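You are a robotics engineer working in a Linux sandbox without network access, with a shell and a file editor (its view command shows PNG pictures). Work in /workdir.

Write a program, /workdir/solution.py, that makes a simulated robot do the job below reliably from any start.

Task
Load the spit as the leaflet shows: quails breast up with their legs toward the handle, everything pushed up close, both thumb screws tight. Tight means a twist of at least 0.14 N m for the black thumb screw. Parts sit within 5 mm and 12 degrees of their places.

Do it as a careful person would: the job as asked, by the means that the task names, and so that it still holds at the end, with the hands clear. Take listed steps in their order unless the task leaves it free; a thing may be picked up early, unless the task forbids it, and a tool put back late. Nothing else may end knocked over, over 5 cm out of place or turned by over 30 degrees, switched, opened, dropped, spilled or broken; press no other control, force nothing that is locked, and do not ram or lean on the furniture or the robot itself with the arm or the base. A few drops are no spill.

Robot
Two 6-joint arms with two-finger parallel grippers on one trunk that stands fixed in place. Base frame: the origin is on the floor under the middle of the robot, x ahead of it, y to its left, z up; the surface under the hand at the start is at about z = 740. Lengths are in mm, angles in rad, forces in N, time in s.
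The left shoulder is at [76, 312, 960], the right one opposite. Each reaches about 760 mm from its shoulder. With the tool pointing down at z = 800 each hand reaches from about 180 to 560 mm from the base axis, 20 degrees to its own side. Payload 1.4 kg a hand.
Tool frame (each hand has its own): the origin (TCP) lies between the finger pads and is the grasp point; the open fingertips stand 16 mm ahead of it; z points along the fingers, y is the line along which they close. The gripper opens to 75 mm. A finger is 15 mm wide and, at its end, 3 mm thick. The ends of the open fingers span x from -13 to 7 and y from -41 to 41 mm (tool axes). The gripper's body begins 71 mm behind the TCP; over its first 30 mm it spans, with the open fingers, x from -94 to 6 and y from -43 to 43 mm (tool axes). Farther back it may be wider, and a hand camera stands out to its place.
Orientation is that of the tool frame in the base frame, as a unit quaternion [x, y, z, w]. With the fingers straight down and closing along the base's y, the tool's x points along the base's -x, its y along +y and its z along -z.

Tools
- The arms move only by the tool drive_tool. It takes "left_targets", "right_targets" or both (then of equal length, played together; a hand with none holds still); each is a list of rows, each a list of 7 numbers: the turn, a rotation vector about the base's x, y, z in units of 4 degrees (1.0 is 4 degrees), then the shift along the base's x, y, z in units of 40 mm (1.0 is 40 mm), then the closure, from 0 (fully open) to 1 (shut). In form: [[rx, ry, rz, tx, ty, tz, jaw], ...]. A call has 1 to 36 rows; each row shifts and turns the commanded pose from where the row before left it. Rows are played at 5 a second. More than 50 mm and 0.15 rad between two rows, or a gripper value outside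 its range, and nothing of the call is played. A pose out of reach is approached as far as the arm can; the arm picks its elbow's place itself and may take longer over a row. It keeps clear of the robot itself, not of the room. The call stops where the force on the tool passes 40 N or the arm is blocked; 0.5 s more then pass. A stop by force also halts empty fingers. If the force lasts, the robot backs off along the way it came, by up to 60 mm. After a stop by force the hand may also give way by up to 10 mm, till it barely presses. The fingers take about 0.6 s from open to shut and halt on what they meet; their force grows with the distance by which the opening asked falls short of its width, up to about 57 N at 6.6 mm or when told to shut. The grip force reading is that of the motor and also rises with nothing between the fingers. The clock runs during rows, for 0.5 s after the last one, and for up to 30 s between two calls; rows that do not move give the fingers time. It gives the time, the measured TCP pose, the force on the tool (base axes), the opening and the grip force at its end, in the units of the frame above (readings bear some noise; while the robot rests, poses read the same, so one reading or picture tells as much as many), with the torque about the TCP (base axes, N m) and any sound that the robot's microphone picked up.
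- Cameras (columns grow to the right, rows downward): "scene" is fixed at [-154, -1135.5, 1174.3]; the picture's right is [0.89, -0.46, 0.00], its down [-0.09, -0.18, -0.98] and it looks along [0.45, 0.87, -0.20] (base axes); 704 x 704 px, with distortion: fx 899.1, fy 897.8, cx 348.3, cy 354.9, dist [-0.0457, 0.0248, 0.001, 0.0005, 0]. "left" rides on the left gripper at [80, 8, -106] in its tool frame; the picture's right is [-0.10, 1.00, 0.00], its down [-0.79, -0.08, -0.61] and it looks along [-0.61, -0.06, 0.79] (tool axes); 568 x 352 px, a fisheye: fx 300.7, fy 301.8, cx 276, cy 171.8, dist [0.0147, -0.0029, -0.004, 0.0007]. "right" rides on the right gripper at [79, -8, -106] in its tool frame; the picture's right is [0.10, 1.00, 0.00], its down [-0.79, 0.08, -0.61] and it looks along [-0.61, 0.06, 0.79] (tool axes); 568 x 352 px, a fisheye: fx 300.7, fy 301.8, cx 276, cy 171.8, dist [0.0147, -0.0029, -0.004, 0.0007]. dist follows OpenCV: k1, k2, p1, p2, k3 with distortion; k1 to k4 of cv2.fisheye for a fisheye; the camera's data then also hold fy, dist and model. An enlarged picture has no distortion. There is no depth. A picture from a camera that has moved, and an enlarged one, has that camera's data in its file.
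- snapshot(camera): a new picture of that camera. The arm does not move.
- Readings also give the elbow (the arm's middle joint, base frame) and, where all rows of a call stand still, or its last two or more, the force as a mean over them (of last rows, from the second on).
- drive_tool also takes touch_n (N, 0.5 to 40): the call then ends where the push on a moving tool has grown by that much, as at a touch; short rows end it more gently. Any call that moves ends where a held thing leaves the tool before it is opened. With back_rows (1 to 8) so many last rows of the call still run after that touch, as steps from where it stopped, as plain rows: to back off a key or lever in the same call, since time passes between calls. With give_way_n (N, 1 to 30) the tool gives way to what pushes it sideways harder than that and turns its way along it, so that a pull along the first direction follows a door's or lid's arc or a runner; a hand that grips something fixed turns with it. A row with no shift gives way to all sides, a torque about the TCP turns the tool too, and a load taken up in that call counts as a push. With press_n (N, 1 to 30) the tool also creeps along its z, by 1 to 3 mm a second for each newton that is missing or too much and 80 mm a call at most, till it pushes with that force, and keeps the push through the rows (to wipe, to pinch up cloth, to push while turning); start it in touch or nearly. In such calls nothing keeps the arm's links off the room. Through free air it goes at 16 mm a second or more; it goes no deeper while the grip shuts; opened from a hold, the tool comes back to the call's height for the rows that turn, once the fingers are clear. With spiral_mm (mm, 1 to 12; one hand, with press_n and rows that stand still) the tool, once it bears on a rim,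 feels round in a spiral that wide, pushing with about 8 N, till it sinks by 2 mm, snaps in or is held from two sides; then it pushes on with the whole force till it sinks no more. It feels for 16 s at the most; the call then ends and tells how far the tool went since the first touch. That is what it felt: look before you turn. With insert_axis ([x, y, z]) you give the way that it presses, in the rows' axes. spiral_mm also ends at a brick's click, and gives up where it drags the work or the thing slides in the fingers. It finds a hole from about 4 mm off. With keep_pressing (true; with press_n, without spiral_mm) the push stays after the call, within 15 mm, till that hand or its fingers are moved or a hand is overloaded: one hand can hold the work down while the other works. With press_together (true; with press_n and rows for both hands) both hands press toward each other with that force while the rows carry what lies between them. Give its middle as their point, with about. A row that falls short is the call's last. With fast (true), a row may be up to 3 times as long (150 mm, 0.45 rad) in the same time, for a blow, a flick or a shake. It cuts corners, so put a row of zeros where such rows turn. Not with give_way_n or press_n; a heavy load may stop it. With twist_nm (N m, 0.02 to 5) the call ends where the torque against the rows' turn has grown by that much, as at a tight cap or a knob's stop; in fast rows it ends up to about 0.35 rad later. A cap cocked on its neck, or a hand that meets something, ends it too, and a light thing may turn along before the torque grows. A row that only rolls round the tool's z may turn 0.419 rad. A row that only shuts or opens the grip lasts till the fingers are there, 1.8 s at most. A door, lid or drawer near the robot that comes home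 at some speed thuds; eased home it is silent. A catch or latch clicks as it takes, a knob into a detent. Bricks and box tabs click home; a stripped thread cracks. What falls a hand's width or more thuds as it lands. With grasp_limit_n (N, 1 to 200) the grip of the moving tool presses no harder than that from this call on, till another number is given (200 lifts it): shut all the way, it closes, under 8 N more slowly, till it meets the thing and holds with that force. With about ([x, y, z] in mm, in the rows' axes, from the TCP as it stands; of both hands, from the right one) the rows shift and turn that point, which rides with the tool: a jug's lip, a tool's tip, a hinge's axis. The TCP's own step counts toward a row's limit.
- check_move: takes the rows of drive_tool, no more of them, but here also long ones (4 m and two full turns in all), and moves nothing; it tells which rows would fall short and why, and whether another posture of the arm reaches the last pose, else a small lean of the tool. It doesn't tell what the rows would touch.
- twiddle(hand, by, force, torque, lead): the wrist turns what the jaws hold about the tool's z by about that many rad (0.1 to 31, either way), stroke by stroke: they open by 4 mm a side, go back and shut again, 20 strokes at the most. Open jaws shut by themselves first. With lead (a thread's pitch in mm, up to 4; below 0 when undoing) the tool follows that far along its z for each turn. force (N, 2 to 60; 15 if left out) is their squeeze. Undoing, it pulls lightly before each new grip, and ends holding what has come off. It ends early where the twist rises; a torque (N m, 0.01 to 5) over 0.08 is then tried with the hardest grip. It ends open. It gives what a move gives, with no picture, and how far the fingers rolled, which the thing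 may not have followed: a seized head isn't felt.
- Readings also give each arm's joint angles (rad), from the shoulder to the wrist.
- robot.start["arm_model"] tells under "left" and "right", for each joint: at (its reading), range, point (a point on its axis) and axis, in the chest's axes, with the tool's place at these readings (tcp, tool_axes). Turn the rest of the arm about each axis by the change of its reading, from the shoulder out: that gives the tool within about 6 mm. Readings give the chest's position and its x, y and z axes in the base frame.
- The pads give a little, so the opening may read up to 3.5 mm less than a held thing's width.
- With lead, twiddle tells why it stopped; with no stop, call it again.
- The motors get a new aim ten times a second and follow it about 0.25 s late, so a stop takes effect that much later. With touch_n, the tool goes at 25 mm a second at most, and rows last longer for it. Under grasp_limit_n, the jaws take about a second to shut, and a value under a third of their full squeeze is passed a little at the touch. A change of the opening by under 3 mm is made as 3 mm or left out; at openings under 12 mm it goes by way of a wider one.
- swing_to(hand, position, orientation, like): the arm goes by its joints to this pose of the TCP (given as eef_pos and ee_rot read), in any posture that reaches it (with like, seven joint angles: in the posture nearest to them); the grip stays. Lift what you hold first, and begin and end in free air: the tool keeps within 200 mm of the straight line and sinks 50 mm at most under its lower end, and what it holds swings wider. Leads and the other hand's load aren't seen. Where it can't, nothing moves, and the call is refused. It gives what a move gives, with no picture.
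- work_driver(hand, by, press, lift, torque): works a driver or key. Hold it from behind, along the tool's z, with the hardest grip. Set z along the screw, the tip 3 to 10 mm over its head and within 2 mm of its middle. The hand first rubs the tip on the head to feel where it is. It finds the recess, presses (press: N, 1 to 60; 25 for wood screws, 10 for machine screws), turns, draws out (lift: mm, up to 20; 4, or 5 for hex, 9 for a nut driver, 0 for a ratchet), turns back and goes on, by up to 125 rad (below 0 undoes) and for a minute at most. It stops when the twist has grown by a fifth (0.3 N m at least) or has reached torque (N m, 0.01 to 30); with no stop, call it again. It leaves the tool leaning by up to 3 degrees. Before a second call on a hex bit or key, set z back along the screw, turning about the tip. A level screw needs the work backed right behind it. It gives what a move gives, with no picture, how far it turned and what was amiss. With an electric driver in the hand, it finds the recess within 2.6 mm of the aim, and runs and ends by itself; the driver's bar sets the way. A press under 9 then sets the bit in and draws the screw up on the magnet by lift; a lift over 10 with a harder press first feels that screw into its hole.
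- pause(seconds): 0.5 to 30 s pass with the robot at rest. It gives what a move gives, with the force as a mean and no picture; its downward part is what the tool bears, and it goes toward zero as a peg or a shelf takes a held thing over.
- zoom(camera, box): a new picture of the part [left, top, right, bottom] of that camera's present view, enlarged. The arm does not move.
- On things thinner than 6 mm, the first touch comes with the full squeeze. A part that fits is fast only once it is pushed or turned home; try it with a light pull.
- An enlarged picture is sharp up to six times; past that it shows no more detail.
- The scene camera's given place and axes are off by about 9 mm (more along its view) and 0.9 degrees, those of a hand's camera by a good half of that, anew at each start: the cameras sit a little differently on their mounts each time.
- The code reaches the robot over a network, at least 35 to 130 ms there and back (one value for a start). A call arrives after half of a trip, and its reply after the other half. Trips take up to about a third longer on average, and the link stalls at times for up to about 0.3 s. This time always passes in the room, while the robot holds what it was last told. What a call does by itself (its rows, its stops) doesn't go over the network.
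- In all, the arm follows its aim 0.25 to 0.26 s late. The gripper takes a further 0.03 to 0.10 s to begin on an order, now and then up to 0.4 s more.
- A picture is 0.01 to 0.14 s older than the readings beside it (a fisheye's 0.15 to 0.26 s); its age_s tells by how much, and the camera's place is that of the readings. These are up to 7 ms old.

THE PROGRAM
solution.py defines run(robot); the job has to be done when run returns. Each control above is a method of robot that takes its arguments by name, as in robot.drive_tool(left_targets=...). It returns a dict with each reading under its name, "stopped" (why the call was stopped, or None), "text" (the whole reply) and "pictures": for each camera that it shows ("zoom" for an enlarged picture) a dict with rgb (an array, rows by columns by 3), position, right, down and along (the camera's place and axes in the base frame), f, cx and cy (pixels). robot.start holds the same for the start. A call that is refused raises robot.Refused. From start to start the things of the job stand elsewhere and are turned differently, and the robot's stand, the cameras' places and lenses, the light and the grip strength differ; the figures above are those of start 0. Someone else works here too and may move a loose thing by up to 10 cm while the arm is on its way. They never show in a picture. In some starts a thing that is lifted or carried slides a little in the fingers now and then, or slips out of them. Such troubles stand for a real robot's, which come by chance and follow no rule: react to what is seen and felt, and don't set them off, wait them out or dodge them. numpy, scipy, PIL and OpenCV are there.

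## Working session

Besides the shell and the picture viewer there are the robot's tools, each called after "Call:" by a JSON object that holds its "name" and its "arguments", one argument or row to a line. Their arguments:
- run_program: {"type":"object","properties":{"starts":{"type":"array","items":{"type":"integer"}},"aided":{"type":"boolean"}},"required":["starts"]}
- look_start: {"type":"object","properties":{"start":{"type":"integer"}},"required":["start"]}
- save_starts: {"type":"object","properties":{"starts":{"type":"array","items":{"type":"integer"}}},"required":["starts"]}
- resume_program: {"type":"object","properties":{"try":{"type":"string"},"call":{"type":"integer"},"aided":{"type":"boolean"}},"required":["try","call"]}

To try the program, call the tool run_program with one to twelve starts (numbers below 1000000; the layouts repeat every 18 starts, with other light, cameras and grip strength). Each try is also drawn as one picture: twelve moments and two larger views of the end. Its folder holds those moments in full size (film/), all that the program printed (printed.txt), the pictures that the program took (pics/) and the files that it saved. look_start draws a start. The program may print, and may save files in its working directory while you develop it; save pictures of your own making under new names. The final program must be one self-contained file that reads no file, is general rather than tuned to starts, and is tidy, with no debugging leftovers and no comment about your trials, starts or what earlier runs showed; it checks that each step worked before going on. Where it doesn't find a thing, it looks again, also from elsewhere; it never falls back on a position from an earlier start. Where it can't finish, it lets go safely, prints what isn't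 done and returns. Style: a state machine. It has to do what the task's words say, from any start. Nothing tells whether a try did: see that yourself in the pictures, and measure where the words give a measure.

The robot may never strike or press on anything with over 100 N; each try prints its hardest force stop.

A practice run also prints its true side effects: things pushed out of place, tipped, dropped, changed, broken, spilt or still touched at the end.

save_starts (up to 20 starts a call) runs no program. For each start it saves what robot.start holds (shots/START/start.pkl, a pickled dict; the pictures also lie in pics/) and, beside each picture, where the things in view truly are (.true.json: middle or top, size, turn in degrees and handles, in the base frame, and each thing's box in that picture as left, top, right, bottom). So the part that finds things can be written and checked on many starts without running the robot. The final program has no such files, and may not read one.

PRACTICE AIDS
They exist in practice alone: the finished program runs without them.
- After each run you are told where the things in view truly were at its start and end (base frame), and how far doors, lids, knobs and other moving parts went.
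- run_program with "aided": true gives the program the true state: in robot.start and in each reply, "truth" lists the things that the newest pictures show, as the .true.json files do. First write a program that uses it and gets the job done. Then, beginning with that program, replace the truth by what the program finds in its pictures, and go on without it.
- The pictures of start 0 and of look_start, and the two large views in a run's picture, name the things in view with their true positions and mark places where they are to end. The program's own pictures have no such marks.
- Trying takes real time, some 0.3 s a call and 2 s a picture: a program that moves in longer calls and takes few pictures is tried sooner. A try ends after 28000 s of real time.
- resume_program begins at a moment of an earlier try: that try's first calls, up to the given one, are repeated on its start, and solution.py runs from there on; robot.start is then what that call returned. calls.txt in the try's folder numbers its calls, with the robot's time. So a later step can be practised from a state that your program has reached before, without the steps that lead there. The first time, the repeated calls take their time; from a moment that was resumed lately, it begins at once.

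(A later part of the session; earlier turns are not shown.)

```bash
cd /workdir && cat src/d_shapes.py src/f_world.py
```

```text
# ---------------------------------------------------------------------------
# Shapes: stacks of convex slices, used for seeing things and for keeping clear of them
# ---------------------------------------------------------------------------
def square(x, half_y, half_z, y=0.0, z=0.0):
    """A rectangular ring across the x axis."""
    return np.array([(x, y + a * half_y, z + b * half_z) for a, b in ((1, 1), (-1, 1), (-1, -1), (1, -1))], float)


def lathe(profile, sides=20, y=0.0):
    """Rings round the x axis from pairs of place and radius."""
    angles = (np.arange(sides) + 0.5) * 2 * np.pi / sides
    return np.array([np.c_[np.full(sides, x), y + r * np.cos(angles), r * np.sin(angles)] for x, r in profile])


def upright(rings):
    """Rings round the x axis, stood up so that they run round the z axis."""
    return np.asarray(rings)[..., [1, 2, 0]]


def block(low, high):
    middle, half = (np.array(high) + low) / 2, (np.array(high) - low) / 2
    return np.array([square(x, half[1], half[2], middle[1], middle[2]) for x in (low[0], high[0])])


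class Shape:
    """Solids, each a stack of rings, and marks, each a ring on a face with that face's normal."""

    def __init__(self, solids, marks=(), spacing=2.5):
        self.slices, self.pieces, edges = [], [], []
        for rings in map(np.asarray, solids):
            middles = rings.mean(1)
            along = unit(np.cross(rings[0, 1] - rings[0, 0], rings[0, 2] - rings[0, 1]))
            along *= np.sign(along @ (middles[-1] - middles[0]))
            ahead = np.roll(rings, -1, 1)
            faces = unit(np.cross(ahead[1:] - rings[:-1], rings[1:] - ahead[:-1]))
            faces *= np.sign(((rings[1:] - middles[1:, None]) * faces).sum(-1))[..., None]
            caps = np.tile(along, (1, rings.shape[1], 1))
            layers = np.concatenate([-caps, faces, caps])
            edges += zip(*(a.reshape(-1, 3) for a in (rings, ahead, layers[:-1], layers[1:])))
            edges += zip(*(a.reshape(-1, 3) for a in (rings[:-1], rings[1:], faces, np.roll(faces, 1, 1))))
            for k, sides in enumerate(faces):
                normals = np.r_[sides, [-along, along]]
                self.pieces.append(rings[k:k + 2].reshape(-1, 3))
                self.slices.append((normals, (normals * np.r_[rings[k], middles[k:k + 2]]).sum(1)))
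        for ring, normal in marks:
            edges += [(a, b, normal, normal) for a, b in zip(ring, np.roll(ring, -1, 0))]
        start, end, one, other = (np.array(column, float) for column in zip(*edges))
        counts = np.ceil(norm(end - start) / spacing).astype(int)
        index = np.repeat(np.arange(len(counts)), counts)
        shares = np.concatenate([(np.arange(n) + 0.5) / n for n in counts])
        self.points = start[index] + (end - start)[index] * shares[:, None]
        self.tangents, self.faces = unit(end - start)[index], np.array([one[index], other[index]])
        bend = self.faces.prod(0).sum(1)
        self.sharp = (bend < 0.8) | (bend > 0.99999)
        self.corners = np.unique(np.r_[start, end], axis=0)
        self.hull = np.r_[self.corners, self.points[self.sharp]]
        self.low, self.high = self.corners.min(0), self.corners.max(0)

    def clearance(self, points, enough):
        """About how far the nearest point lies outside the shape, if that is less than enough."""
        near = points[((points > self.low - enough) & (points < self.high + enough)).all(1)]
        if not len(near):
            return enough
        return min(enough, *((near @ normals.T - levels).max(1).min() for normals, levels in self.slices))

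    def hides(self, points, eye, grow=-0.3):
        """Which points lie behind the shape, as seen from eye."""
        hidden = np.zeros(len(points), bool)
        for normals, levels in self.slices:
            outside, rate = points @ normals.T - levels - grow, (eye - points) @ normals.T
            crossing = -outside / np.where(np.abs(rate) < 1e-9, 1e-9, rate)
            hidden |= np.where(rate < 0, crossing, 0).max(1, initial=0) < np.where(rate >= 0, crossing, 1).min(1)
        return hidden

    def outline(self, eye):
        """The edge points that show from eye, and their tangents."""
        front = (self.faces * (eye - self.points)).sum(-1) > 0
        index = np.flatnonzero((front[0] != front[1]) | (self.sharp & front[0]))
        index = index[~self.hides(self.points[index], eye)]
        return self.points[index], self.tangents[index]


class Fleshy(Shape):
    """A rough solid whose outline is that of chains of balls (x, y, z, radius), mirrored in y."""

    def __init__(self, solids, chains):
        super().__init__(solids, spacing=6)
        balls = np.concatenate([np.linspace(a, b, int(norm(np.subtract(a, b)) / 2.5) + 2)
                                for chain in chains for a, b in zip(chain, chain[1:])])
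        self.balls = np.unique(np.r_[balls, balls * [1, -1, 1, 1]], axis=0)

    def outline(self, eye):
        centres, radii = self.balls[:, :3], self.balls[:, 3]
        sight = unit(centres - eye)
        counts = (radii * 3).astype(int)
        ball = np.repeat(np.arange(len(radii)), counts)
        angles = np.concatenate([np.arange(n) * 2 * np.pi / n for n in counts])[:, None]
        sideways = unit(np.cross(sight, EX + 0.3 * EY))
        outward = sideways[ball] * np.cos(angles) + np.cross(sight, sideways)[ball] * np.sin(angles)
        points = centres[ball] + outward * radii[ball, None]
        rays, limits = unit(points - eye), np.sqrt(1 - ((radii - 0.12) / norm(centres - eye)) ** 2)
        free = np.arange(len(points))
        for some in (slice(None, None, 6), slice(None)):
            free = free[~(rays[free] @ sight[some].T > limits[some]).any(1)]
        return points[free], np.cross(outward, sight[ball])[free]


def tine(start, end, y):
    return lathe([(start, 1.5), (end - np.sign(end) * 7, 1.5), (end, 0.5)], 8, y)


def hole_rims(half_length, half):
    return [(square(half_length, half, half), EX), (square(-half_length, half, half), -EX)]


def finger(side):
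    return Shape([upright([square(z, (6.5 - back) / 2, thick / 2, (6.5 + back) / 2, side * thick / 2)
                           for z, back, thick in ((16, -5, 3), (-11, -32, 8), (-33, -65, 15), (-44, -94, 21),
                                                  (-75, -94, 24))])], spacing=5)


# Parts: x runs along the hole (for a screw: toward its tip) and z is up.
BEARING = Shape([lathe([(-11.8, 16), (-6, 16), (-4, 13.5), (4, 13.5), (6, 16), (11.8, 16)], 24)], hole_rims(11.8, 6.5))
END_FORK = Shape([block((-11, -14, -11), (11, 14, 11)), upright(lathe([(11, 7), (21, 7)])),
                  tine(11, 46, 10.5), tine(11, 46, -10.5)],
                 hole_rims(11, 7) + [(upright(lathe([(21, 3.25)], 10))[0], EZ)])
DOUBLE_FORK = Shape([block((-7, -14, -11), (7, 14, 11))] +
                    [tine(7 * way, 42 * way, y) for way in (1, -1) for y in (10.5, -10.5)], hole_rims(7, 7))
SCREW = Shape([lathe([(-7, 12.3), (7, 12.3)], 24), lathe([(7, 5.5), (25, 5.5)], 16), lathe([(25, 2.5), (34, 2.5)], 10)])
HANDLE = Shape([lathe([(-50, 14.4), (-34, 14.4)], 8), lathe([(-34, 14.1), (45, 14.1), (50, 11)], 8)],
               [(square(-50, 6.5, 6.5), -EX)], spacing=4)
QUAIL = Fleshy([lathe([(-47, 19), (-35, 27), (22, 27), (47, 13)], 10) + 5.5 * EZ], [
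    [(-35.6, 14.5, 4.4, 7.2), (-23, 7.6, 0.8, 17.4), (0.1, 4.5, -2, 15.8), (27, 1.1, -6.8, 12.2)],           # flank
    [(-36, 9.9, 18.5, 9.2), (-24.4, 7.5, 19.9, 12.3), (-16.1, 8.7, 20.1, 11), (-8.6, 9.5, 19.3, 9.6)],       # breast
    [(-33.1, 11.6, 12.4, 9.1), (-14, 10.1, 11, 11.1)],                                                       # side
    [(10, 2.9, 12, 10.9), (20.2, 2.7, 10, 7.7)],                                                             # belly
    [(5.9, 15.6, 15.1, 11.7), (16.9, 16.1, 14.3, 8.5), (26.9, 13.3, 16, 7.1), (38.8, 9.2, 11.6, 4.1),
     (43.3, 7.5, 9.8, 4.4)],                                                                                 # leg
    [(5.8, 11.4, -7.4, 14.2), (16.2, 10.3, -4.2, 14.3)],                                                     # thigh
    [(26.9, 10.5, 0.6, 5.6), (37.5, 6.6, 2.6, 4.6)],                                                         # hip
    [(-21.9, 23.5, -3.4, 3.2), (-13.6, 24.9, -5.3, 3.9), (-25.1, 24.2, -9.7, 2.7), (-39.6, 21.7, -15.4, 3)],  # wing
    [(-33.3, 11.5, -5.7, 5.1), (-38.8, 7.1, -5.8, 2.7)],                                                     # shoulder
    [(-42.9, 5.4, -11.5, 3.8), (-42.9, 0.9, -12.9, 4.5)],                                                    # neck
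    [(30.1, 0, -7.7, 9), (40.3, 0, -10.1, 4.5)]])                                                            # tail

# Furniture. The stand's origin is the middle of its collar's face; x runs along the rod.
ROD_HEIGHT, ROD_LENGTH, POINT_LENGTH = 80.0, 448.0, 15.0
STAND = Shape([block((-89, -49.5, -ROD_HEIGHT), (0, 49.5, -70)), block((-73.5, -20.5, -70), (-14, 20.5, 21.5)),
               lathe([(-14, 13), (0, 13)]), upright(lathe([(37, 18), (49, 18)], 9)) - [44, 0, 0],
               block((-125, -4, -4), (-73.5, 4, 4))], spacing=5)
COLLAR = Shape([block((-40, -20.5, -60), (-14, 20.5, 21.5)), lathe([(-14, 13), (0, 13)]), block((0, -4, -4), (50, 4, 4))])
ROD = Shape([[square(0, 4, 4), square(ROD_LENGTH - POINT_LENGTH, 4, 4), square(ROD_LENGTH, 1, 1)]], spacing=4)
ROD_END = Shape([[square(-60, 4, 4), square(-POINT_LENGTH, 4, 4), square(0, 1, 1)]], spacing=2)
HOLDER = Shape([block((-55, -25, -9), (55, 25, 9))], spacing=6)
TRAY = Shape([block((-200, -57.5, -7), (200, 57.5, -3))] +
             [block((-200, y - 2, -3), (200, y + 2, 7)) for y in (-55.5, 55.5)] +
             [block((x - 2, -57.5, -3), (x + 2, 57.5, 7)) for x in (-198, 198)], spacing=10)
LEAFLET = Shape([[np.array([(x, 0, 0), (x, 192, 0), (x, 192, 264), (x, 136, 264)], float) for x in (-210, 210)]],
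                spacing=15)

# The robot: its base in the base frame, its hand in the tool frame.
ROBOT_BASE = Shape([block((-200, -465, 600), (160, 465, 862)), block((-200, -70, 862), (60, 70, 1400))] +
                   [block((-10, y - 65, 862), (125, y + 65, 1000)) for y in (-300, 300)], spacing=25)
FINGERS = {1: finger(1), -1: finger(-1)}
PALM = Shape([block((-94, -43, -101), (7, 43, -71)), upright(lathe([(-200, 32), (-101, 32)], 8)) - [44, 0, 0],
              block((-20, -12, -122), (75, 12, -108)), block((66, -24, -130), (102, 24, -94))], spacing=10)

# ---------------------------------------------------------------------------
# The room as far as it is known, and moves that keep clear of it
# ---------------------------------------------------------------------------
class Thing:
    def __init__(self, name, shape, T):
        self.name, self.shape = name, shape
        self.put(T)

    def put(self, T):
        self.T = T
        corners = apply(T, self.shape.corners)
        self.low, self.high = corners.min(0), corners.max(0)

    @property
    def place(self):
        return self.T[:3, 3]

    def hides(self, points, eye, grow=-0.3):
        into = inverse(self.T)
        return self.shape.hides(apply(into, points), apply(into, eye), grow)

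    def gap(self, other, enough):
        if (self.low > other.high + enough).any() or (other.low > self.high + enough).any():
            return enough
        T = inverse(self.T) @ other.T
        return min(self.shape.clearance(apply(T, other.shape.hull), enough),
                   other.shape.clearance(apply(inverse(T), self.shape.hull), enough))


def hand_at(T, opening):
    return [Thing("finger", FINGERS[side], T @ pose(None, EY * side * opening / 2)) for side in (1, -1)] + [
        Thing("palm", PALM, T)]


PARKED = np.array([-0.95, -0.1, 1.85, 1.3, 1.57, -0.5])
READY = np.array([-0.1, -0.05, 1.75, 1.2, 1.57, 0.0])
ROOMY, TABLE = 14.0, 740.0


class World:
    def __init__(self):
        self.things = [Thing("robot", ROBOT_BASE, np.eye(4))]
        self.bad_poses = []

    def failure(self, tool, text):
        """Notes a pose of the tool that has led to a trouble, and returns that trouble."""
        self.bad_poses.append(tool)
        return Trouble(text)

    def failures_near(self, tool):
        return sum(norm(tool[:3, 3] - T[:3, 3]) < 14 and (tool * T)[:3, :3].sum() > 2.9 for T in self.bad_poses)

    def named(self, *names):
        return [thing for thing in self.things if thing.name in names]

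    def gap(self, pieces, skip=(), enough=ROOMY):
        """The least distance from the pieces to the things that are not skipped."""
        least = enough
        for thing in self.things:
            if thing not in skip:
                for piece in pieces:
                    least = min(least, piece.gap(thing, max(least, 0.0)))
        return least

    def arm_gap(self, arm, q, enough=ROOMY):
        """The room round a hand and its load; height above the table counts for less, as things may be moved on it."""
        T = arm.tool_at(q)
        pieces = hand_at(T, arm.width)
        if arm.held:
            pieces.append(Thing(arm.held.name, arm.held.shape, T @ inverse(arm.grasp)))
        return self.gap(pieces, (arm.held,), min(enough, 0.35 * (min(piece.low[2] for piece in pieces) - TABLE)))

    def escape(self, arm, q):
        """Postures, a small step apart, that lead from q out to where there is room."""
        start, first = arm.tool_at(q), self.arm_gap(arm, q)
        out = unit(unit((shoulder(arm.side) - start[:3, 3]) * [1, 1, 0]) + EZ - 2 * start[:3, 2])
        sizes = np.repeat([0.08, 9.0], 3)
        moves = np.r_[np.diag(sizes), -np.diag(sizes), [np.r_[0, 0, 0, 9 * way] for way in (out, -start[:3, 2])]]
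        queue, seen, best = [(0.0, 0, np.zeros(6), [q], first)], set(), (first, [q])
        for _ in range(120):
            if not queue or best[0] >= ROOMY:
                break
            _, _, offset, way, gap = heapq.heappop(queue)
            best = max(best, (gap, way), key=lambda entry: entry[0])
            for move in offset + moves if gap < ROOMY else ():
                cell = tuple(np.rint(1.5 * move / sizes))
                q = None if cell in seen else arm.reach(pose(turn(move[:3]) @ start[:3, :3], start[:3, 3] + move[3:]), 0.03)
                seen.add(cell)
                room = -np.inf if q is None else self.arm_gap(arm, q)
                if room > min(first, 3.0) - 1.5:
                    heapq.heappush(queue, (0.1 * len(way) - room - 0.07 * move[3:] @ out, len(seen), move, way + [q], room))
        return best[1]

    def stopovers(self, arm, ends):
        """Postures by way of which an arm may go between two ends, each after its penalty."""
        chance = np.random.default_rng(0)
        yield 0, READY
        for q in ends:
            T = arm.tool_at(q)
            inward = unit((shoulder(arm.side) - T[:3, 3]) * [1, 1, 0])
            for shift in (-50 * T[:3, 2], 50 * EZ + 15 * inward, 120 * EZ + 50 * inward, 30 * EZ + 90 * inward, 70 * inward):
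                yield 0, arm.reach(shifted(T, shift))
            for _ in range(16):
                shift = chance.normal(40 * (EZ + inward), 50)
                yield 250, arm.reach(pose(turn(chance.normal(0, 0.25, 3)) @ T[:3, :3], T[:3, 3] + shift))

    def route(self, arm, goal):
        """Joint postures, one for each row, that lead to the goal with room to spare."""
        out, back = self.escape(arm, arm.q), self.escape(arm, goal)
        stops = [(0, out[-1]), (0, back[-1])] + [stop for stop in self.stopovers(arm, (out[-1], back[-1])) if stop[1] is not None]
        penalties, stops = (np.array(column) for column in zip(*stops))
        lengths = norm((stops[:, None] - stops) * [500, 500, 400, 250, 200, 110])

        @functools.cache
        def room(a, b):
            least = ROOMY
            for share in sorted(np.linspace(0, 1, int(lengths[a, b] / 20) + 2), key=lambda share: share * 5.1 % 1):
                least = self.arm_gap(arm, stops[a] + (stops[b] - stops[a]) * share, least) if least > 0.5 * most - 1 else least
            return least

        most = min(self.arm_gap(arm, q) for q in stops[:2])
        for needed in (most - 2, 0.5 * most - 1):
            costs = lengths + 60 + penalties
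            while (towards := dijkstra(costs.T, indices=1, return_predecessors=True)[1])[0] >= 0:
                way = [0]
                while way[-1] != 1:
                    way.append(towards[way[-1]])
                blocked = next((leg for leg in zip(way, way[1:]) if room(*sorted(leg)) <= needed), None)
                if not blocked:
                    middle = [q for a, b in zip(way, way[1:]) for q in arm.joint_path(stops[b], start=stops[a])]
                    return out[1:] + middle + back[-2::-1]
                costs[blocked] = costs[blocked[::-1]] = np.inf
        raise Trouble("no clear way for the %s arm" % arm.name)

    def travel(self, arm, goal):
        for _ in range(3):
            if not arm.in_step:
                arm.regain_aim()
            arm.follow(self.route(arm, goal))
            if arm.in_step and np.abs(arm.q - goal).max() < 0.04:
                return
            arm.in_step = False
        raise Trouble("the %s arm does not get to where it is sent" % arm.name)

    def hidden(self, point, eye, target):
        near = point + 22 * unit(eye - point)
        return any(thing.hides(near[None], eye, 3)[0] for thing in self.things if thing not in target)

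    def screen(self, views, point, radius, target=()):
        """Tells the views which things may hide part of what lies round a point."""
        for view in views:
            line = np.linspace(point, view.eye, 12)
            view.screens = [thing for thing in self.things if thing not in target and
                            ((line > thing.low - radius) & (line < thing.high + radius)).all(1).any()]
        return views

    def viewpoint(self, arm, point, target=(), unlike=(), distance=190.0, wish=None):
        """A posture in which the hand's camera sees a point: about along wish, or else not along the lines in unlike."""
        options = []
        for roll, tilt, toward in itertools.product(np.arange(-2.4, 2.5, 0.4), (0.0, 0.3, 0.6, 0.9), np.arange(8) * np.pi / 4):
            R = turn(tilt * np.array([np.cos(toward), np.sin(toward), 0])) @ turn(roll * EZ) @ np.diag([-1.0, 1, -1])
            line = R @ arm.mount[:3, :3] @ unit([0, -0.27, 1])
            if wish is None:
                cost = 6 * max([line @ other - 0.7 for other in unlike] + [0]) + 4 * max(line[2] + 0.75, 0)
            else:
                cost = 3 * norm(line - wish)
            for far in (1.0, 1.35, 1.8) if cost < 2.5 and (tilt or not toward) else ():
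                eye = point - line * distance * far
                q = arm.reach(pose(R, eye - R @ arm.mount[:3, 3]), 0.1)
                if q is not None:
                    options.append((cost + 0.25 * norm(q - arm.q) + 1.2 * far, q, eye))
        for _, q, eye in sorted(options, key=lambda option: option[0]):
            if self.arm_gap(arm, q, 20) >= 20 and not self.hidden(point, eye, target):
                return q
        raise Trouble("the %s hand finds no place to look from" % arm.name)
```

```bash
cd /workdir && cat src/g_parts.py src/h_plans.py
```

```text
# ---------------------------------------------------------------------------
# The parts and the ways to hold them
# ---------------------------------------------------------------------------
Grip = collections.namedtuple("Grip", "T width cost spare give", defaults=(18.0, 0.0))
Grip.__doc__ = """T: the tool's pose in the part's frame; spare: how much wider than the part the fingers open;
give: how much narrower the part gets as the fingers turn it square to them."""
Hold = collections.namedtuple("Hold", "middle axis round width cost")
Hold.__doc__ = """A place to grip: the fingers close along the axis, or across it where the place is round."""
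Kind = collections.namedtuple("Kind", "shape rests half squeeze sure alike holds mounts")
Kind.__doc__ = """rests: its poses on a table, the usual one first; half: half its length on the rod; sure: the share
of its edges that tells it is there; alike: turns that leave it the same; mounts: grips for putting it on the spit."""
UNTURNED, HALF_TURN = np.eye(4), pose(turn(np.pi * EZ))
QUARTER_ROLLS = [pose(turn(k * np.pi / 2 * EX)) for k in range(4)]
SCREW_REACH, BOSS_TOP, APPROACH = 34.0, 21.0, 30.0


def grip(closing, approach, depth, width, cost=0.0, through=(0, 0, 0)):
    """The fingertips end depth mm past the point through."""
    R = axes_from(closing, approach)
    return Grip(pose(R, through + (depth - 16) * R[:, 2]), width, cost)


def corner_grips(width, tines=True):
    """The fingers close along the rod, above it and on the robot's side of it, clear of the rod and the tines."""
    found = []
    for tilt in (0.3, 0.42, 0.54, 0.66, 0.76, 0.9, 1.05):
        approach = np.array([0, np.sin(tilt), -np.cos(tilt)])
        depth = max(5.2 * (np.sin(tilt) + np.cos(tilt)) + 0.5, tines * (10.5 * np.sin(tilt) + 2.3))
        found.append(grip(-EX, approach, -depth, width, abs(tilt - 0.5), 2 * np.cross(-EX, approach)))
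    return found


def side_grips(width, depth, rolls, through, spare=18.0):
    """The fingers close across the rod; way -1 has the camera on the stand's side."""
    return [grip(turn(roll * EX) @ EY * -way, turn(roll * EX) @ turn(lean * EY) @ -EZ, depth, width,
                 min(roll, 0.8) + abs(lean) + 0.1 * way, through)._replace(spare=spare)
            for way in (1, -1) for roll in rolls for lean in (0.0, 0.3, -0.3, 0.6)]


def fingertips(name):
    """Shut fingers that push on the back of a part with their tips."""
    options = []
    for option in corner_grips(0, name != "bearing"):
        T = backed(shifted(option.T, (kind_of(name).half + 3.2) * EX), -9 if name == "handle" else 0)
        options.append(option._replace(T=turned(T, -0.22 * T[:3, 0], apply(T, (0, 0, 16))), spare=0))
    return options


def knob_grip(tilt):
    """In the screw's frame: the fingers hold the knob and lean by tilt from the screw's axis."""
    return grip(-EY, np.cos(tilt) * EX - np.sin(tilt) * EZ, 5, 24.5, 0.5 * tilt)


def standing(knob, azimuth):
    """Pose of an upright screw whose knob grips point toward the azimuth."""
    back = -np.array([np.cos(azimuth), np.sin(azimuth), 0.0])
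    return pose(np.c_[-EZ, np.cross(back, -EZ), back], knob)


def fork_holds(length, tine_places):
    """Across a fork's block, along it at its middle or at a corner, and on a tine."""
    return ([Hold((0, 0, 0), EY, False, 28, 0), Hold((0, 0, 0), EX, False, length, 0.2)] +
            [Hold((0, y, z), EX, False, length, 0.6) for y in (-9, 9) for z in (-7.5, 7.5)] +
            [Hold((x, y, 0), EX, True, 3, 2.5) for x in tine_places for y in (-10.5, 10.5)])


def resting(height, vector=(0, 0, 0)):
    return pose(turn(vector), height * EZ)


@functools.cache
def kind_of(name):
    middle, flips, square_turn = (0, 0, 0), (UNTURNED, HALF_TURN), np.pi / 2
    if name == "bearing":
        return Kind(BEARING, [resting(15), resting(15, np.pi / 4 * EX), resting(12, square_turn * EY)], 12, 30, 0.45,
                    [a @ b for a in QUARTER_ROLLS for b in flips],
                    [Hold(middle, EX, False, 24, 0), Hold(middle, EX, True, 30, 0.3)], corner_grips(24, False))
    if name == "end fork":
        return Kind(END_FORK, [resting(11), resting(14, square_turn * EX), resting(14, -square_turn * EX),
                               resting(11, -square_turn * EY), resting(21, np.pi * EX),
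                               pose(turn(0.42 * EY) @ turn(np.pi * EX), 22 * EZ)],
                    11, 40, 0.45, [UNTURNED],
                    fork_holds(22, (26, 36)) + [Hold((0, 0, 17), EZ, True, 14, 1.0), Hold((21, 0, 0), EY, False, 24, 1.2)],
                    corner_grips(22))
    if name == "double fork":
        return Kind(DOUBLE_FORK, [resting(11), resting(14, square_turn * EX)], 7, 40, 0.45,
                    [a @ b for a in QUARTER_ROLLS[::2] for b in flips],
                    fork_holds(14, (-32, -22, 22, 32)) + [Hold((x, 0, 0), EY, False, 24, 1.2) for x in (-19, 19)] +
                    [Hold(middle, EZ, False, 22, 0.1)],
                    corner_grips(14))
    if name == "handle":
        return Kind(HANDLE, [resting(13.3), resting(13.3, np.pi / 4 * EX)], 50, 50, 0.35, QUARTER_ROLLS,
                    [Hold((x, 0, 0), EX, True, 27, abs(x) / 35) for x in (0, -20, 20, -38, 38)],
                    side_grips(27, 7, (0.0, np.pi / 4, square_turn), (8, 0, 0)))
    if name == "quail":
        return Kind(QUAIL, [resting(21.5), resting(27, square_turn * EX), resting(27, -square_turn * EX),
                            resting(31, np.pi * EX)], 47, 16, 0.38, [UNTURNED],
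                    [Hold((-6, 0, 1), EY, False, 54, 0), Hold((-6, 0, 5), EX, True, 54, 1.0)],
                    side_grips(56, 13, (0.0, 0.2, 0.35), (-4, 0, 4)) + side_grips(56, 7, (0.42,), (-4, 0, 5), 14) +
                    side_grips(56, 13, (0.55, 0.7, 0.85), (4, 0, 4)))
    return Kind(SCREW, [resting(12.3), resting(13.8, 0.35 * EY), resting(34, square_turn * EY),
                        resting(7, -square_turn * EY)], 0, 40, 0.45, [pose(turn(k * np.pi / 6 * EX)) for k in range(12)],
                [Hold(middle, EX, True, 24.5, 0), Hold(middle, EX, False, 14, 0.8), Hold((18, 0, 0), EX, True, 11, 0.8)],
                [knob_grip(tilt) for tilt in (0.3, 0.55, 0.8, 0.95, 1.1)])


def next_rests(thing):
    """How a part is to be laid: in its usual way or, if it lies upside down, first on its side."""
    rests = kind_of(thing.name).rests
    if thing.name in ("quail", "end fork") and thing.T[2, 2] < -0.5:
        return rests[1:3]
    return rests[:2 if thing.name in ("handle", "bearing") else 1]


def is_toppled(thing):
    return all(thing.T[2, :3] @ (rest @ alike)[2, :3] < 0.9
               for rest in next_rests(thing) for alike in kind_of(thing.name).alike)


def view_size(thing):
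    return 45 + (thing.shape.high - thing.shape.low).max()


def lying(name, toppled=False):
    """How far a part on the table may stray from a guess of its pose."""
    roll = {"screw": 0.01, "bearing": 0.2, "handle": 0.2}.get(name, 0.2 if toppled else 0.03)
    return roll, 0.1 if toppled or name == "screw" else 0.03, 0.1, 5, 5, 5


def locate(name, guesses, shifts, views, spread):
    """The pose of a part near one of the guesses, and the share of its edges that were found."""
    best_of, spans = (5, (5, 5, 4, 4, 3, 3, 2.5, 2.5, 2, 2, 1.5, 1.2)) if name == "quail" else (3, (3, 2.5, 1.8, 1.2, 0.8))
    return search(kind_of(name).shape, guesses, shifts, views, spread, best_of, spans=spans,
                  view_slack=0.9 if len(views) > 1 else 0.05)


def fit_at_spot(name, spot, views, toppled):
    """Share of edges found and pose of the best fit of a part near a spot; if toppled, it may lie any way up."""
    kind, fits = kind_of(name), []
    for rests, spread in ((kind.rests[:1], lying(name)), (kind.rests[1:] * toppled, lying(name, True))):
        if rests and not any(found > kind.sure + 0.2 for _, found in fits):
            guesses = [pose(turn(yaw * EZ), spot) @ rest for rest in rests for yaw in np.arange(24) * np.pi / 12]
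            fits.append(locate(name, guesses, grid([18 if name in ("screw", "bearing") else 30] * 2 + [10]), views, spread))
            fits.append(locate(name, swung(fits[-1][0], EZ, np.arange(-3, 4) * 0.05), grid([8, 8, 4]), views, spread))
    return max(fits, key=lambda result: result[1])[::-1]


def settled(name, T):
    """The pose in which a part comes to rest on the table when it is let go at T."""
    kind = kind_of(name)
    rest = max((rest @ alike for rest in kind.rests for alike in kind.alike), key=lambda rest: rest[2, :3] @ T[2, :3])
    R = T[:3, :3] @ rest[:3, :3].T
    return pose(turn(np.arctan2(R[1, 0] - R[0, 1], R[0, 0] + R[1, 1]) * EZ), np.r_[T[:2, 3], TABLE]) @ rest


def swung(T, axis, angles, about=None):
    return [turned(T, angle * axis, T[:3, 3] if about is None else about) for angle in angles]


def backed(T, distance):
    return shifted(T, -distance * T[:3, 2])


# ---------------------------------------------------------------------------
# Choosing grips
# ---------------------------------------------------------------------------
Mount = collections.namedtuple("Mount", "arm grip flip")
Mount.__doc__ = """A grip in the part's frame with which an arm can put it on the spit, turned by flip."""
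Lay = collections.namedtuple("Lay", "cost rest T")
Lay.__doc__ = """A pose above the origin from which a part, when it is let go, tips into a rest."""
Take = collections.namedtuple("Take", "cost arm grip lays")
Take.__doc__ = """A grip for moving a part on the table, and the lays that it allows."""
Drag = collections.namedtuple("Drag", "cost arm tool shift")
Drag.__doc__ = """A pose of the shut fingers on top of a part, and the shift by which they draw it along the table."""


def grip_cost(world, arm, T, option, skip):
    """How awkward a grip on a thing at T is; infinite if it cannot be done."""
    tool = T @ option.T
    q = arm.reach(tool, 0.08)
    if q is None or tool[2, 2] > -0.33 or arm.reach(backed(tool, APPROACH), 0.08) is None:
        return np.inf
    opening = min(option.width + option.spare, FULL_OPENING)
    pieces = hand_at(tool, opening)
    low = min(piece.low[2] for piece in pieces) - TABLE
    pieces += [finger for width in np.arange(option.width, -1, -28) for finger in hand_at(tool, width)[:2]]
    gap = world.gap(pieces + hand_at(tool, 0)[:1], skip, 10.0) if low > 1.8 else low
    for distance in (APPROACH, APPROACH / 2):
        gap = world.gap(hand_at(backed(tool, distance), opening), skip, gap) if gap > 2.0 else gap
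    if gap <= 2.0:
        return np.inf
    return (option.cost + 0.15 * norm(q - READY) + 0.2 * (10 - gap) + 0.1 * max(6 - low, 0)
            + 1.5 * max(0.9 - q[2] + ELBOW_BEND, 0) + 2 * world.failures_near(tool))


def best_mount(world, thing, T, mounts):
    """The cheapest of the mounts by which the thing can be taken at T, after its cost."""
    options = [(grip_cost(world, mount.arm, T, mount.grip, (thing,)), mount) for mount in mounts]
    return min(options, key=lambda option: option[0], default=(np.inf, None))


def ways_to_lay(name, rests):
    kind = kind_of(name)
    angles = {"handle": (0.2,), "bearing": (0.2, 0.38), "quail": (0.3, 0.55)}.get(name, (0.25, 0.45))
    axes = {"handle": [EX], "bearing": [EY], "quail": [EX]}.get(name, [EX, EY])
    tips = [np.zeros(3)] + [way * angle * axis for way in (1, -1) for angle in angles for axis in axes]
    lays = []
    for rest, alike, tip in itertools.product(rests, kind.alike, tips):
        T = turned(rest @ alike, tip, rest[:3, 3])
        rise = np.subtract(*(apply(level, kind.shape.corners)[:, 2].min() for level in (rest, T)))
        lays.append(Lay(1.5 * norm(tip), rest, shifted(T, rise * EZ)))
    return lays


def tilt_cost(tilt):
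    return np.where(tilt < 1.22, 0.3 * tilt + 0.5 * tilt ** 2, np.inf)


@functools.cache
def hand_corners(opening):
    return np.concatenate([apply(piece.T, piece.shape.corners) for piece in hand_at(np.eye(4), opening)])


def lean_costs(heights, tool, opening, room):
    """How awkwardly a hand at a pose in a part's frame leans, for each row that gives heights above the table."""
    low = (apply(tool, hand_corners(round(opening))) @ heights[:, :3].T + heights[:, 3]).min(0)
    return np.where(low > room, tilt_cost(np.arccos(np.clip(-heights[:, :3] @ tool[:3, 2], -1, 1))), np.inf)


def fitted_grips(thing, hold, R, cost, spare=11.0):
    """Yields the grips with the tool's axes R whose pads both bear on the hold, the deepest first."""
    middle = apply(thing.T, hold.middle)
    x, y, z = ((apply(thing.T, thing.shape.points) - middle) @ R).T
    own = np.abs(y) < hold.width / 2 + 8
    for depth in (9, 6.5, 4, 2, 0, -2, -4, -6)[2 * (thing.name == "handle"):]:
        back, thick = (np.interp(depth - z, (0, 27, 49, 60), values) for values in ((-7, -34, -67, -96), (3, 8, 15, 21)))
        swept = (z < depth + 1.5) & (x < 6.5) & (x > back - 2)
        borne = y[own & (z < depth - 2.5) & (x < 3.5) & (x > back + 1)]
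        if not len(borne) or min(borne.max(), -borne.min()) < (0.46 * hold.width - 0.4 if hold.round else 0.4 * hold.width):
            return
        width, centre = np.ptp(y[swept & own]), (y[swept & own].max() + y[swept & own].min()) / 2
        tool = pose(R, middle + R @ (-2, centre, depth - 16))
        if width < min(FULL_OPENING - spare, hold.width + 4 if hold.round else np.inf) \
                and (np.abs(y - centre) - thick > (width + spare) / 2 + 2)[swept & ~own].all() \
                and apply(tool, hand_corners(round(width + spare)))[:, 2].min() > TABLE + 2.5:
            yield Grip(inverse(thing.T) @ tool, width, cost + 0.06 * max(4 - depth, 0), spare, max(width - hold.width, 0))


def downward_directions():
    for tilt in np.arange(8) * 0.17:
        count = max(1, int(np.sin(tilt) * 30))
        for azimuth in np.arange(count) * 2 * np.pi / count:
            yield np.array([np.sin(tilt) * np.cos(azimuth), np.sin(tilt) * np.sin(azimuth), -np.cos(tilt)])


def ways_to_take(world, arms, thing, rests):
    """Yields grips for moving a part, good ones first, with which it can be laid in one of the rests."""
    lays, options, spins = ways_to_lay(thing.name, rests), [], np.arange(24)[:, None] * np.pi / 12
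    heights, tipping = np.array([lay.T[2] for lay in lays]), np.array([lay.cost for lay in lays])
    into, now = inverse(thing.T), thing.T[2:3] - (0, 0, 0, TABLE)
    for hold, z in itertools.product(kind_of(thing.name).holds, downward_directions()):
        axis = thing.T[:3, :3] @ hold.axis
        across = unit(np.cross(z, axis + 1e-3 * EY))
        closings = across * np.cos(spins) + np.cross(z, across) * np.sin(spins)
        askew = (np.arcsin if hold.round else np.arccos)(np.minimum(np.abs(closings @ axis), 1))
        for k in np.flatnonzero(askew < (0.45 if hold.round or thing.name == "quail" else 0.8)):
            tool = pose(np.c_[np.cross(closings[k], z), closings[k], z], apply(thing.T, hold.middle) - 16 * z)
            leans = lean_costs(np.r_[now, heights], into @ tool, hold.width + 11, -3.0)
            lean = max(leans[0], (leans[1:] + tipping).min())
            options.append((hold.cost + 2.5 * askew[k] + 0.5 * abs(closings[k, 2]) + lean, hold, tool))
    for cost, hold, tool in sorted((option for option in options if np.isfinite(option[0])), key=lambda option: option[0]):
        able = [arm for arm in arms if arm.reach(tool, 0.06) is not None]
        for option in fitted_grips(thing, hold, tool[:3, :3], cost) if able else ():
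            costs = lean_costs(heights, option.T, option.width + option.spare, 2.5) + tipping
            fitting = [lays[k] for k in np.argsort(costs)[:4] if np.isfinite(costs[k])]
            if fitting:
                takes = [Take(grip_cost(world, arm, thing.T, option, (thing,)), arm, option, fitting) for arm in able]
                yield from (take for take in takes if np.isfinite(take.cost))
                break


def best_takes(world, arms, thing, rests):
    return sorted(itertools.islice(ways_to_take(world, arms, thing, rests), 24), key=lambda take: take.cost)[:8]


def takes_in_the_open(arms, thing):
    """The best grips for righting a toppled part if it lay on a bare table, turned this way or that."""
    poses = [pose(turn(yaw * EZ) @ thing.T[:3, :3], (420, 100, thing.place[2])) for yaw in np.arange(3) * 2.1]
    return [take for T in poses for take in best_takes(World(), arms, Thing(thing.name, thing.shape, T), next_rests(thing))[:2]]


def ways_to_drag(world, arms, thing, outward):
    """Yields ways to drag a part outward along the table."""
    points, options = apply(thing.T, thing.shape.points), []
    tips = np.array([(x, y, 16) for x in (-5, 6.5) for y in (-3, 3)])
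    for x in (0, -20, 20, -38, 38) if thing.name == "handle" else (0,):
        spot = apply(thing.T, x * EX)
        spot[2] = points[norm((points - spot)[:, :2]) < 12, 2].max(initial=spot[2])
        for z, spin in itertools.product(downward_directions(), np.arange(18) * np.pi / 9):
            R = turn(spin * z) @ axes_from(EY, z)
            ends = tips @ R.T
            edge = np.r_[ends.mean(0)[:2] - 5 * z[:2], ends[:, 2].min()]
            options.append((0.03 * norm(spot - thing.place) + 0.5 * z @ outward, pose(R, spot - edge)))
    for cost, tool in sorted(options, key=lambda option: option[0]):
        able = [arm for arm in arms if arm.reach(tool, 0.12) is not None]
        if not able or min(piece.low[2] for piece in hand_at(tool, 0)) < TABLE + 8:
            continue
        gap = world.gap(hand_at(shifted(tool, 7 * EZ), 0) + hand_at(shifted(tool, -5 * EZ), 0), (thing,), 8.0)
        for angle, length in itertools.product((0, 0.4, -0.4, 0.8, -0.8, 1.2, -1.2, 1.5, -1.5), (90, 60, 35)) if gap > 3 else ():
            shift = length * turn(angle * EZ) @ outward
            able_too = [arm for arm in able if arm.reach(shifted(tool, shift), 0.1) is not None]
            if able_too and all(world.gap(hand_at(shifted(tool, share * shift), 0) +
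                                          [Thing("", thing.shape, shifted(thing.T, share * shift))], (thing,), 4.0) > 3
                                for share in np.linspace(1, 0, length // 12, endpoint=False)):
                yield Drag(cost + 0.3 * (8 - gap) - 0.04 * shift @ outward + 2 * world.failures_near(tool),
                           able_too[0], tool, shift)
                break


def free_places(world, thing, rest, near):
    """Yields level poses at which a part lies free on the table, the nearest to a point first."""
    for x, y in sorted(itertools.product(range(260, 631, 35), range(-515, 516, 35)), key=lambda spot: norm(spot - near)):
        for yaw in np.arange(12) * np.pi / 6 if cv2.pointPolygonTest(world.border, (x, y), True) > 55 else ():
            place = pose(turn(yaw * EZ), (x, y, TABLE))
            if world.gap([Thing("", thing.shape, place @ rest)], (thing,), 20.0) >= 20:
                yield place


def plan_transfer(world, later, takes, thing, mounts):
    """One of the takes, and a pose to let go at, from which the thing comes to lie where a mount can take it.

    later is the world as it will be by then."""
    best, least = (np.inf, None, None), min(take.cost + take.grip.cost for take in takes)
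    handy = np.array([400, 150 * np.mean([mount.arm.side for mount in mounts])])
    for count, place in enumerate(free_places(later, thing, takes[0].lays[0].rest, handy)):
        if best[0] < least + 2 + 0.004 * count:
            break
        afterwards = {}
        for take, lay in ((take, lay) for take in takes for lay in take.lays):
            if id(lay.rest) not in afterwards:
                afterwards[id(lay.rest)] = min(best_mount(later, thing, place @ lay.rest, mounts)[0], 8.0)
            cost = afterwards[id(lay.rest)] + take.cost + lay.cost
            if cost + take.grip.cost < best[0]:
                cost += grip_cost(world, take.arm, place @ lay.T, take.grip, (thing,))
                best = min(best, (cost, take, place @ lay.T), key=lambda entry: entry[0])
    if best[1] is None:
        raise Trouble("there is no place to lay the %s" % thing.name)
    return best[1:]
```

```bash
cd /workdir && cat src/i_hands.py src/l_screws.py
```

```text
# ---------------------------------------------------------------------------
# Handling parts
# ---------------------------------------------------------------------------
class Hands:
    """Taking, checking and putting down parts. upset: the kinds of part that may lie any way up."""

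    def __init__(self, robot):
        self.arms = left, right = Arm(robot, "left", 1), Arm(robot, "right", -1)
        left.partner, right.partner = right, left
        self.world = World()
        self.upset = {"screw"}

    def use(self, arm, opening=None):
        """Gets the other arm out of the way and sets the fingers."""
        if norm(arm.partner.q - PARKED) > 0.2:
            self.world.travel(arm.partner, PARKED)
        if opening is not None and abs(opening - arm.opening) > 1:
            arm.set_fingers(opening, grasp_limit_n=20)

    def nearest_arm(self, point):
        return self.arms[0 if point[1] > 0 else 1]

    def go(self, arm, tool):
        q = arm.reach(tool, 0.04)
        if q is None:
            raise Trouble("the %s arm does not reach where it has to go" % arm.name)
        self.world.travel(arm, q)

    def close_views(self, point, size, count, target=(), arm=None, wishes=None):
        """Enlarged views of a point from several sides."""
        arm, views = arm or self.nearest_arm(point), []
        self.use(arm, FULL_OPENING)
        for wish in wishes or [None] * count:
            lines = [unit(point - view.eye) for view in views]
            self.world.travel(arm, self.world.viewpoint(arm, point, target, lines, wish=wish))
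            views.append(arm.zoom(point, size))
        return views

    def views_of(self, thing, count):
        views = self.close_views(thing.place, view_size(thing), count, [thing])
        return self.world.screen(views, thing.place, view_size(thing) / 2, [thing])

    def observe(self, thing, count=2):
        """Measures a part that lies on the table."""
        views = self.views_of(thing, count)
        T, found = locate(thing.name, swung(thing.T, EZ, (0, -0.12, 0.12, -0.25, 0.25)), grid([12, 12, 6]), views,
                          lying(thing.name, is_toppled(thing)))
        if found < kind_of(thing.name).sure + 0.1:
            found, T = max((found, T), fit_at_spot(thing.name, np.r_[thing.place[:2], TABLE], views, True),
                           key=lambda result: result[0])
        if found < kind_of(thing.name).sure:
            raise Missing("the %s is not where it was" % thing.name)
        error = T[2, 3] - settled(thing.name, T)[2, 3]
        thing.put(shifted(T, -0.6 * error * EZ * (abs(error) < 8 and thing.name not in ("quail", "screw"))))

    def take(self, arm, thing, option, look=True):
        """Shuts the fingers on a part, after a last look at it from close by."""
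        kind, T = kind_of(thing.name), thing.T
        self.use(arm, min(option.width + option.spare, FULL_OPENING))
        self.go(arm, backed(T @ option.T, APPROACH))
        if look:
            views = self.world.screen([arm.zoom(thing.place, view_size(thing))], thing.place, 50, [thing])
            sight = unit(thing.place - views[0].eye)
            level = unit(np.cross(sight, EZ))
            other = np.cross(level, sight) * [2.2, 2.2, 1]  # The part's height is known better than its place.
            shifts = grid([7, 7, 0], 1.0) @ [level, other / (other @ np.cross(level, sight)), sight]
            T, found = locate(thing.name, swung(T, EZ, (0, -0.08, 0.08)), shifts, views, (0.03, 0.03, 0.05, 1.5, 1.5, 1.2))
            if found < 0.85 * kind.sure:
                raise Missing("the %s is not where it was" % thing.name)
        goal = T @ option.T
        arm.glide(backed(goal, 12))
        arm.settle(backed(goal, 12), 1.8, 2, [goal[:3, 2]])
        arm.glide(goal, 5)
        if arm.settle(goal, 1.2, 3) > 3 and arm.settle(goal, 2.0, 3) > 4:
            raise self.world.failure(goal, "the fingers do not get round the %s" % thing.name)
        grasp, slack = inverse(T) @ arm.tool, 10.5 if thing.name == "quail" else 2.5
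        arm.set_fingers(0, grasp_limit_n=kind.squeeze)
        if not -slack - option.give < arm.width - option.width < slack:
            raise self.world.failure(goal, "the fingers did not get hold of the %s" % thing.name)
        arm.held, arm.grasp, arm.held_width, arm.taken_at = thing, grasp, arm.width, None

    def lift(self, arm, thing, option):
        """Takes a part and raises it, or draws it out where there is no room above."""
        self.take(arm, thing, option)
        back = -APPROACH * arm.tool[:3, 2]

        def room(shift):
            pieces = [piece for share in (0.5, 1) for piece in hand_at(shifted(arm.tool, share * shift), arm.width)]
            return self.world.gap(pieces + [Thing("", thing.shape, shifted(arm.held_pose, shift))], (thing,), 4.0)

        arm.taken_at = arm.tool, max((24 * EZ, 14 * EZ + back / 2, back), key=room)
        arm.withdraw(arm.taken_at[1])

    def drag(self, arm, thing, tool, shift):
        """Draws a part along the table under the tips of the shut fingers."""
        above, push = shifted(tool, 6 * EZ), np.r_[0, 0, 0, -3 * EZ]
        self.use(arm, 0)
        self.go(arm, above)
        if arm.settle(above, 1.5, 3) > 5:
            raise self.world.failure(tool, "the fingers do not get over the %s" % thing.name)
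        if arm.slide(above, -EZ, 13, 2.0, 5) > 11.5:
            raise self.world.failure(tool, "the fingers do not touch the %s" % thing.name)
        start = arm.tool
        arm.follow([arm.q], load=push)
        arm.glide(shifted(start, shift), 8, load=push)
        thing.put(shifted(thing.T, difference(arm.tool, start)[3:] * [1, 1, 0]))
        arm.follow([arm.q], load=np.zeros(6))
        arm.withdraw(10 * EZ)

    def view_of_hold(self, arm, centre=(0, 0, 0)):
        """An enlarged view of the held part, round a point in its frame."""
        thing, place = arm.held, apply(arm.held_pose, centre)
        return self.world.screen([arm.zoom(place, view_size(thing) + 25)], place, 50, [thing, *self.world.named("rod")])[0]

    def check_hold(self, arm, centre=(0, 0, 0)):
        """Measures how the held part sits in the fingers; returns the view."""
        view, name = self.view_of_hold(arm, centre), arm.held.name
        tool, soft, sure = arm.tool, name == "quail", kind_of(name).sure
        tips = apply(tool, (0, 0, 8))
        guesses = swung(arm.held_pose, tool[:3, 2], (0, -0.1, 0.1, -0.2, 0.2) if soft else (0,), tips)
        spread = (0.05, 0.06, 0.08, 3, 3, 3) if soft else (0.05, 0.05, 0.05, 1.5, 1.5, 1.5)
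        T, found = locate(name, guesses, grid([4, 6, 0] if soft else [2, 0, 2], 1.0) @ tool[:3, :3].T, [view], spread)
        if found < sure + 0.1 and not soft:
            guesses = swung(arm.held_pose, tool[:3, 1], np.arange(-4, 5) * 0.1, tips)
            wider = locate(name, guesses, grid([9, 3, 6], 1.5) @ tool[:3, :3].T, [view], spread)
            T, found = wider if wider[1] > found + 0.06 else (T, found)
        if found < (0.95 if soft else 0.6) * sure:
            raise Trouble("the %s does not sit in the fingers as it should" % name)
        arm.grasp = inverse(T) @ tool
        return view

    def let_go(self, arm, spare):
        """Opens the fingers, at first only so far that the part settles between them, and draws the hand back."""
        thing, width = arm.held, arm.width
        arm.relax()
        thing.put(arm.held_pose)
        arm.held = None
        if spare > 10:
            arm.set_fingers(width + 4.5)
        arm.set_fingers(min(width + spare, FULL_OPENING))
        arm.withdraw(-35 * arm.tool[:3, 2])

    def put_down(self, arm, tool, way_out=22 * EZ, doubt=0.0):
        """Brings the hand to about a pose, against way_out, until its load touches the table; then lets go."""
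        thing, out = arm.held, unit(way_out)
        tool = shifted(tool, max(TABLE - 3 - apply(tool @ inverse(arm.grasp), thing.shape.corners)[:, 2].min(), 0) * EZ)
        self.go(arm, shifted(tool, way_out))
        start = shifted(tool, (7 + doubt) * out)
        arm.glide(start)
        arm.settle(start, 2.0, 1)
        arm.slide(start, -out, 9 + doubt, 1.0, 5)
        self.let_go(arm, 10)
        thing.put(settled(thing.name, thing.T))


# ---------------------------------------------------------------------------
# The thumb screws
# ---------------------------------------------------------------------------
LEAD_IN, THREAD_TRAVEL, PITCH = 3.5, 4.7, 0.8
AZIMUTHS = np.arange(-16, 16) * np.pi / 16


class Screwer(Loader):
    """Standing the thumb screws in the end forks' bosses and turning them tight."""

    def screw_mounts(self, world, fork):
        kind, mounts = kind_of("screw"), []
        for arm, option in itertools.product(self.arms, kind.mounts):
            if self.best_azimuth(world, arm, fork, option)[0] < 4:
                mounts += [Mount(arm, option._replace(T=inverse(flip) @ option.T), flip) for flip in kind.alike]
        return mounts

    def best_azimuth(self, world, arm, fork, option):
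        """The cost of standing a screw in the fork's boss from the best side, and that side."""
        knob, skip = apply(fork.T, (0, 0, BOSS_TOP + SCREW_REACH)), (fork, arm.held)
        low, high = ([grip_cost(world, arm, standing(knob + lift * EZ, azimuth), option, skip) for azimuth in AZIMUTHS]
                     for lift in (-LEAD_IN, 16))
        costs = np.maximum(low, np.maximum(np.roll(high, 2), np.roll(high, -2)))
        return costs.min(), AZIMUTHS[costs.argmin()]

    def find_boss(self, fork, arm, views, screws, spread):
        """The top of an end fork's boss, from views taken by the hand that held its screw at the poses in screws."""
        for view, T in zip(self.world.screen(views, fork.place, 40, [fork, arm.held]), screws):
            view.screens.append(Thing("screw", SCREW, T))
        T, found = locate(fork.name, [fork.T], grid([4, 2, 2], 1.0) @ fork.T[:3, :3].T, views, spread)
        if found < 0.3:
            raise Trouble("the end fork's boss is not seen")
        return apply(T, BOSS_TOP * EZ)

    def hover(self, arm, fork, flip):
        """Looks at the boss from three sides; returns the tool's pose that has the held screw's tip on its top."""
        cost, azimuth = self.best_azimuth(self.world, arm, fork, Grip(flip @ arm.grasp, arm.width, 0))
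        if not np.isfinite(cost):
            raise Trouble("the screw is not held well for the boss")
        top, views, screws = apply(fork.T, BOSS_TOP * EZ), [], []
        for swing in (0.4, -0.4, 0.0):
            self.go(arm, standing(top + (SCREW_REACH + 16) * EZ, azimuth + swing) @ flip @ arm.grasp)
            views.append(arm.zoom(top, 80))
            screws.append(arm.held_pose)
        top = self.find_boss(fork, arm, views, screws, (0.05, 0.01, 0.05, 3, 2, 2))
        self.check_hold(arm, SCREW_REACH * EX)
        return standing(top + SCREW_REACH * EZ, azimuth) @ flip @ arm.grasp

    def insert(self, arm, fork, flip):
        """Feels for the hole with the held screw; tells whether the screw stands in it.

        The hand's camera tells well how far to the side the hole lies, so the tip seeks along the line of sight."""
        aim = self.hover(arm, fork, flip)
        tip, top = apply(inverse(arm.grasp), SCREW_REACH * EX), apply(aim @ inverse(arm.grasp), SCREW_REACH * EX)
        away = unit((top - (aim @ arm.mount)[:3, 3]) * [1, 1, 0])
        across, rims, sides = np.cross(EZ, away), [top[2]], [0.0]

        def depth():
            return np.percentile(rims, 60) - apply(arm.tool, tip)[2]

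        for ahead in (0, -1.3, 1.3, 0, -2.6, 2.6, -0.7, 0.7):
            start = shifted(aim, (np.percentile(rims, 60) - top[2] + 3) * EZ + ahead * away + np.mean(sides[-3:]) * across)
            arm.glide(start, 5)
            arm.settle(start, 0.6, 5, [EZ])
            arm.slide(start, -EZ, LEAD_IN + 5, 1.5, 3)
            if 1.2 < depth() < LEAD_IN:
                arm.slide(arm.tool, -EZ, LEAD_IN + 2.5 - depth(), 3.0, 3)
            view = self.check_hold(arm, SCREW_REACH * EX)
            seen = apply(arm.held_pose, SCREW_REACH * EX)
            miss = self.find_boss(fork, arm, [view], [arm.held_pose], (0.04, 0.01, 0.03, 2, 1.5, 2)) - seen
            sunk = miss @ np.cross(across, unit(view.eye - seen))
            if depth() > 2.2 and depth() + sunk > 4.6 and abs(miss @ across) < 1.8:
                return True
            rims.append(apply(arm.tool, tip)[2])
            sides.append((apply(arm.tool, tip) + miss - top) @ across)
            arm.glide(shifted(arm.tool, (3 + max(depth(), 0)) * EZ), 4)
        return False

    def measure_screw(self, screw, fork):
        """Looks at a screw in its boss and returns how deep its tip is in."""
        views = self.views_of(screw, 3)
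        T, found = locate("screw", [screw.T], grid([5, 5, 6], 1.0), views, (0.01, 0.1, 0.1, 3, 3, 3))
        if found < kind_of("screw").sure:
            raise Missing("the screw does not stand in its boss")
        screw.put(T)
        self.world.screen(views, fork.place, 40, [fork])
        T, found = locate(fork.name, [fork.T], grid([4, 2, 2], 1.0) @ fork.T[:3, :3].T, views, (0.08, 0.02, 0.05, 3, 2, 2))
        if found > 0.3:
            fork.put(T)
        return BOSS_TOP - apply(inverse(fork.T) @ screw.T, SCREW_REACH * EX)[2]

    def best_swing(self, screw, fork):
        """The arm, the grip and the azimuths of the longest clear stroke round the knob."""
        strokes = []
        for arm, tilt in itertools.product(self.arms, (0.15, 0.3, 0.5, 0.7, 0.9, 1.1)):
            option, run = knob_grip(tilt)._replace(spare=12), []
            for azimuth in np.r_[AZIMUTHS[::-1], AZIMUTHS[::-1] - 2 * np.pi]:
                T = standing(screw.place - 2 * EZ, azimuth)
                run = run + [azimuth] if grip_cost(self.world, arm, T, option, (screw, fork)) < 3 else []
                strokes.append((min(len(run), 15) - 4 * tilt, len(strokes), arm, option, run[-15:]))
        _, _, arm, option, run = max(strokes)
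        if len(run) < 4:
            raise Trouble("no hand can turn the screw")
        return arm, option, run[0], run[-1]

    def turn_knob(self, screw, fork, undo=False):
        """Turns a screw stroke by stroke until it twice holds against the twist, or undoes it by one stroke.

        The hand keeps a little toward the stand, so that it does not draw the fork away from the quail."""
        arm, option, first, last = self.best_swing(screw, fork)
        first, last = (last, first) if undo else (first, last)
        knob, middle, held_up = screw.place - 1.2 * self.along, (first + last) / 2, 0

        def arc(start, end, step):
            return [arm.reach(standing(knob, start + (end - start) * share) @ option.T, 0.0)
                    for share in eased(abs(end - start) / step)]

        def azimuth():
            y = arm.tool[:3, 1]
            return middle + (np.arctan2(-y[0], y[1]) - middle + np.pi) % (2 * np.pi) - np.pi

        self.use(arm, option.width + option.spare)
        self.go(arm, backed(standing(knob, first) @ option.T, APPROACH))
        arm.glide(standing(knob, first) @ option.T, 8)
        for _ in range(60):
            if arm.settle(standing(knob, first) @ option.T, 1.0, 4, [EZ]) > 3.5:
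                raise self.world.failure(standing(knob, first) @ option.T, "the fingers do not get round the knob")
            arm.set_fingers(0, grasp_limit_n=30)
            if abs(arm.width + 1 - option.width) > 3:
                raise Trouble("the fingers missed the screw's knob")
            arm.follow(arc(first, max(last, first - 0.8), 0.05) if held_up else arc(first, last, 0.1),
                       twist_nm=1.0 if undo else 0.25)
            turned_by = first - azimuth()
            held_up = (held_up + 1 if turned_by < 0.35 else 1) if "torque grew" in (arm.stopped or "") else 0
            knob[2] = max(knob[2] - PITCH * turned_by / (2 * np.pi), screw.place[2] - THREAD_TRAVEL)
            arm.set_fingers(option.width + option.spare)
            if not arm.in_step:
                arm.regain_aim()
            if held_up == 2 or undo:
                break
            arm.follow(arc(azimuth(), first, 0.125))
        screw.put(pose(screw.T[:3, :3], np.r_[screw.place[:2], knob[2]]))
        arm.withdraw(-35 * arm.tool[:3, 2])
        return held_up == 2
```

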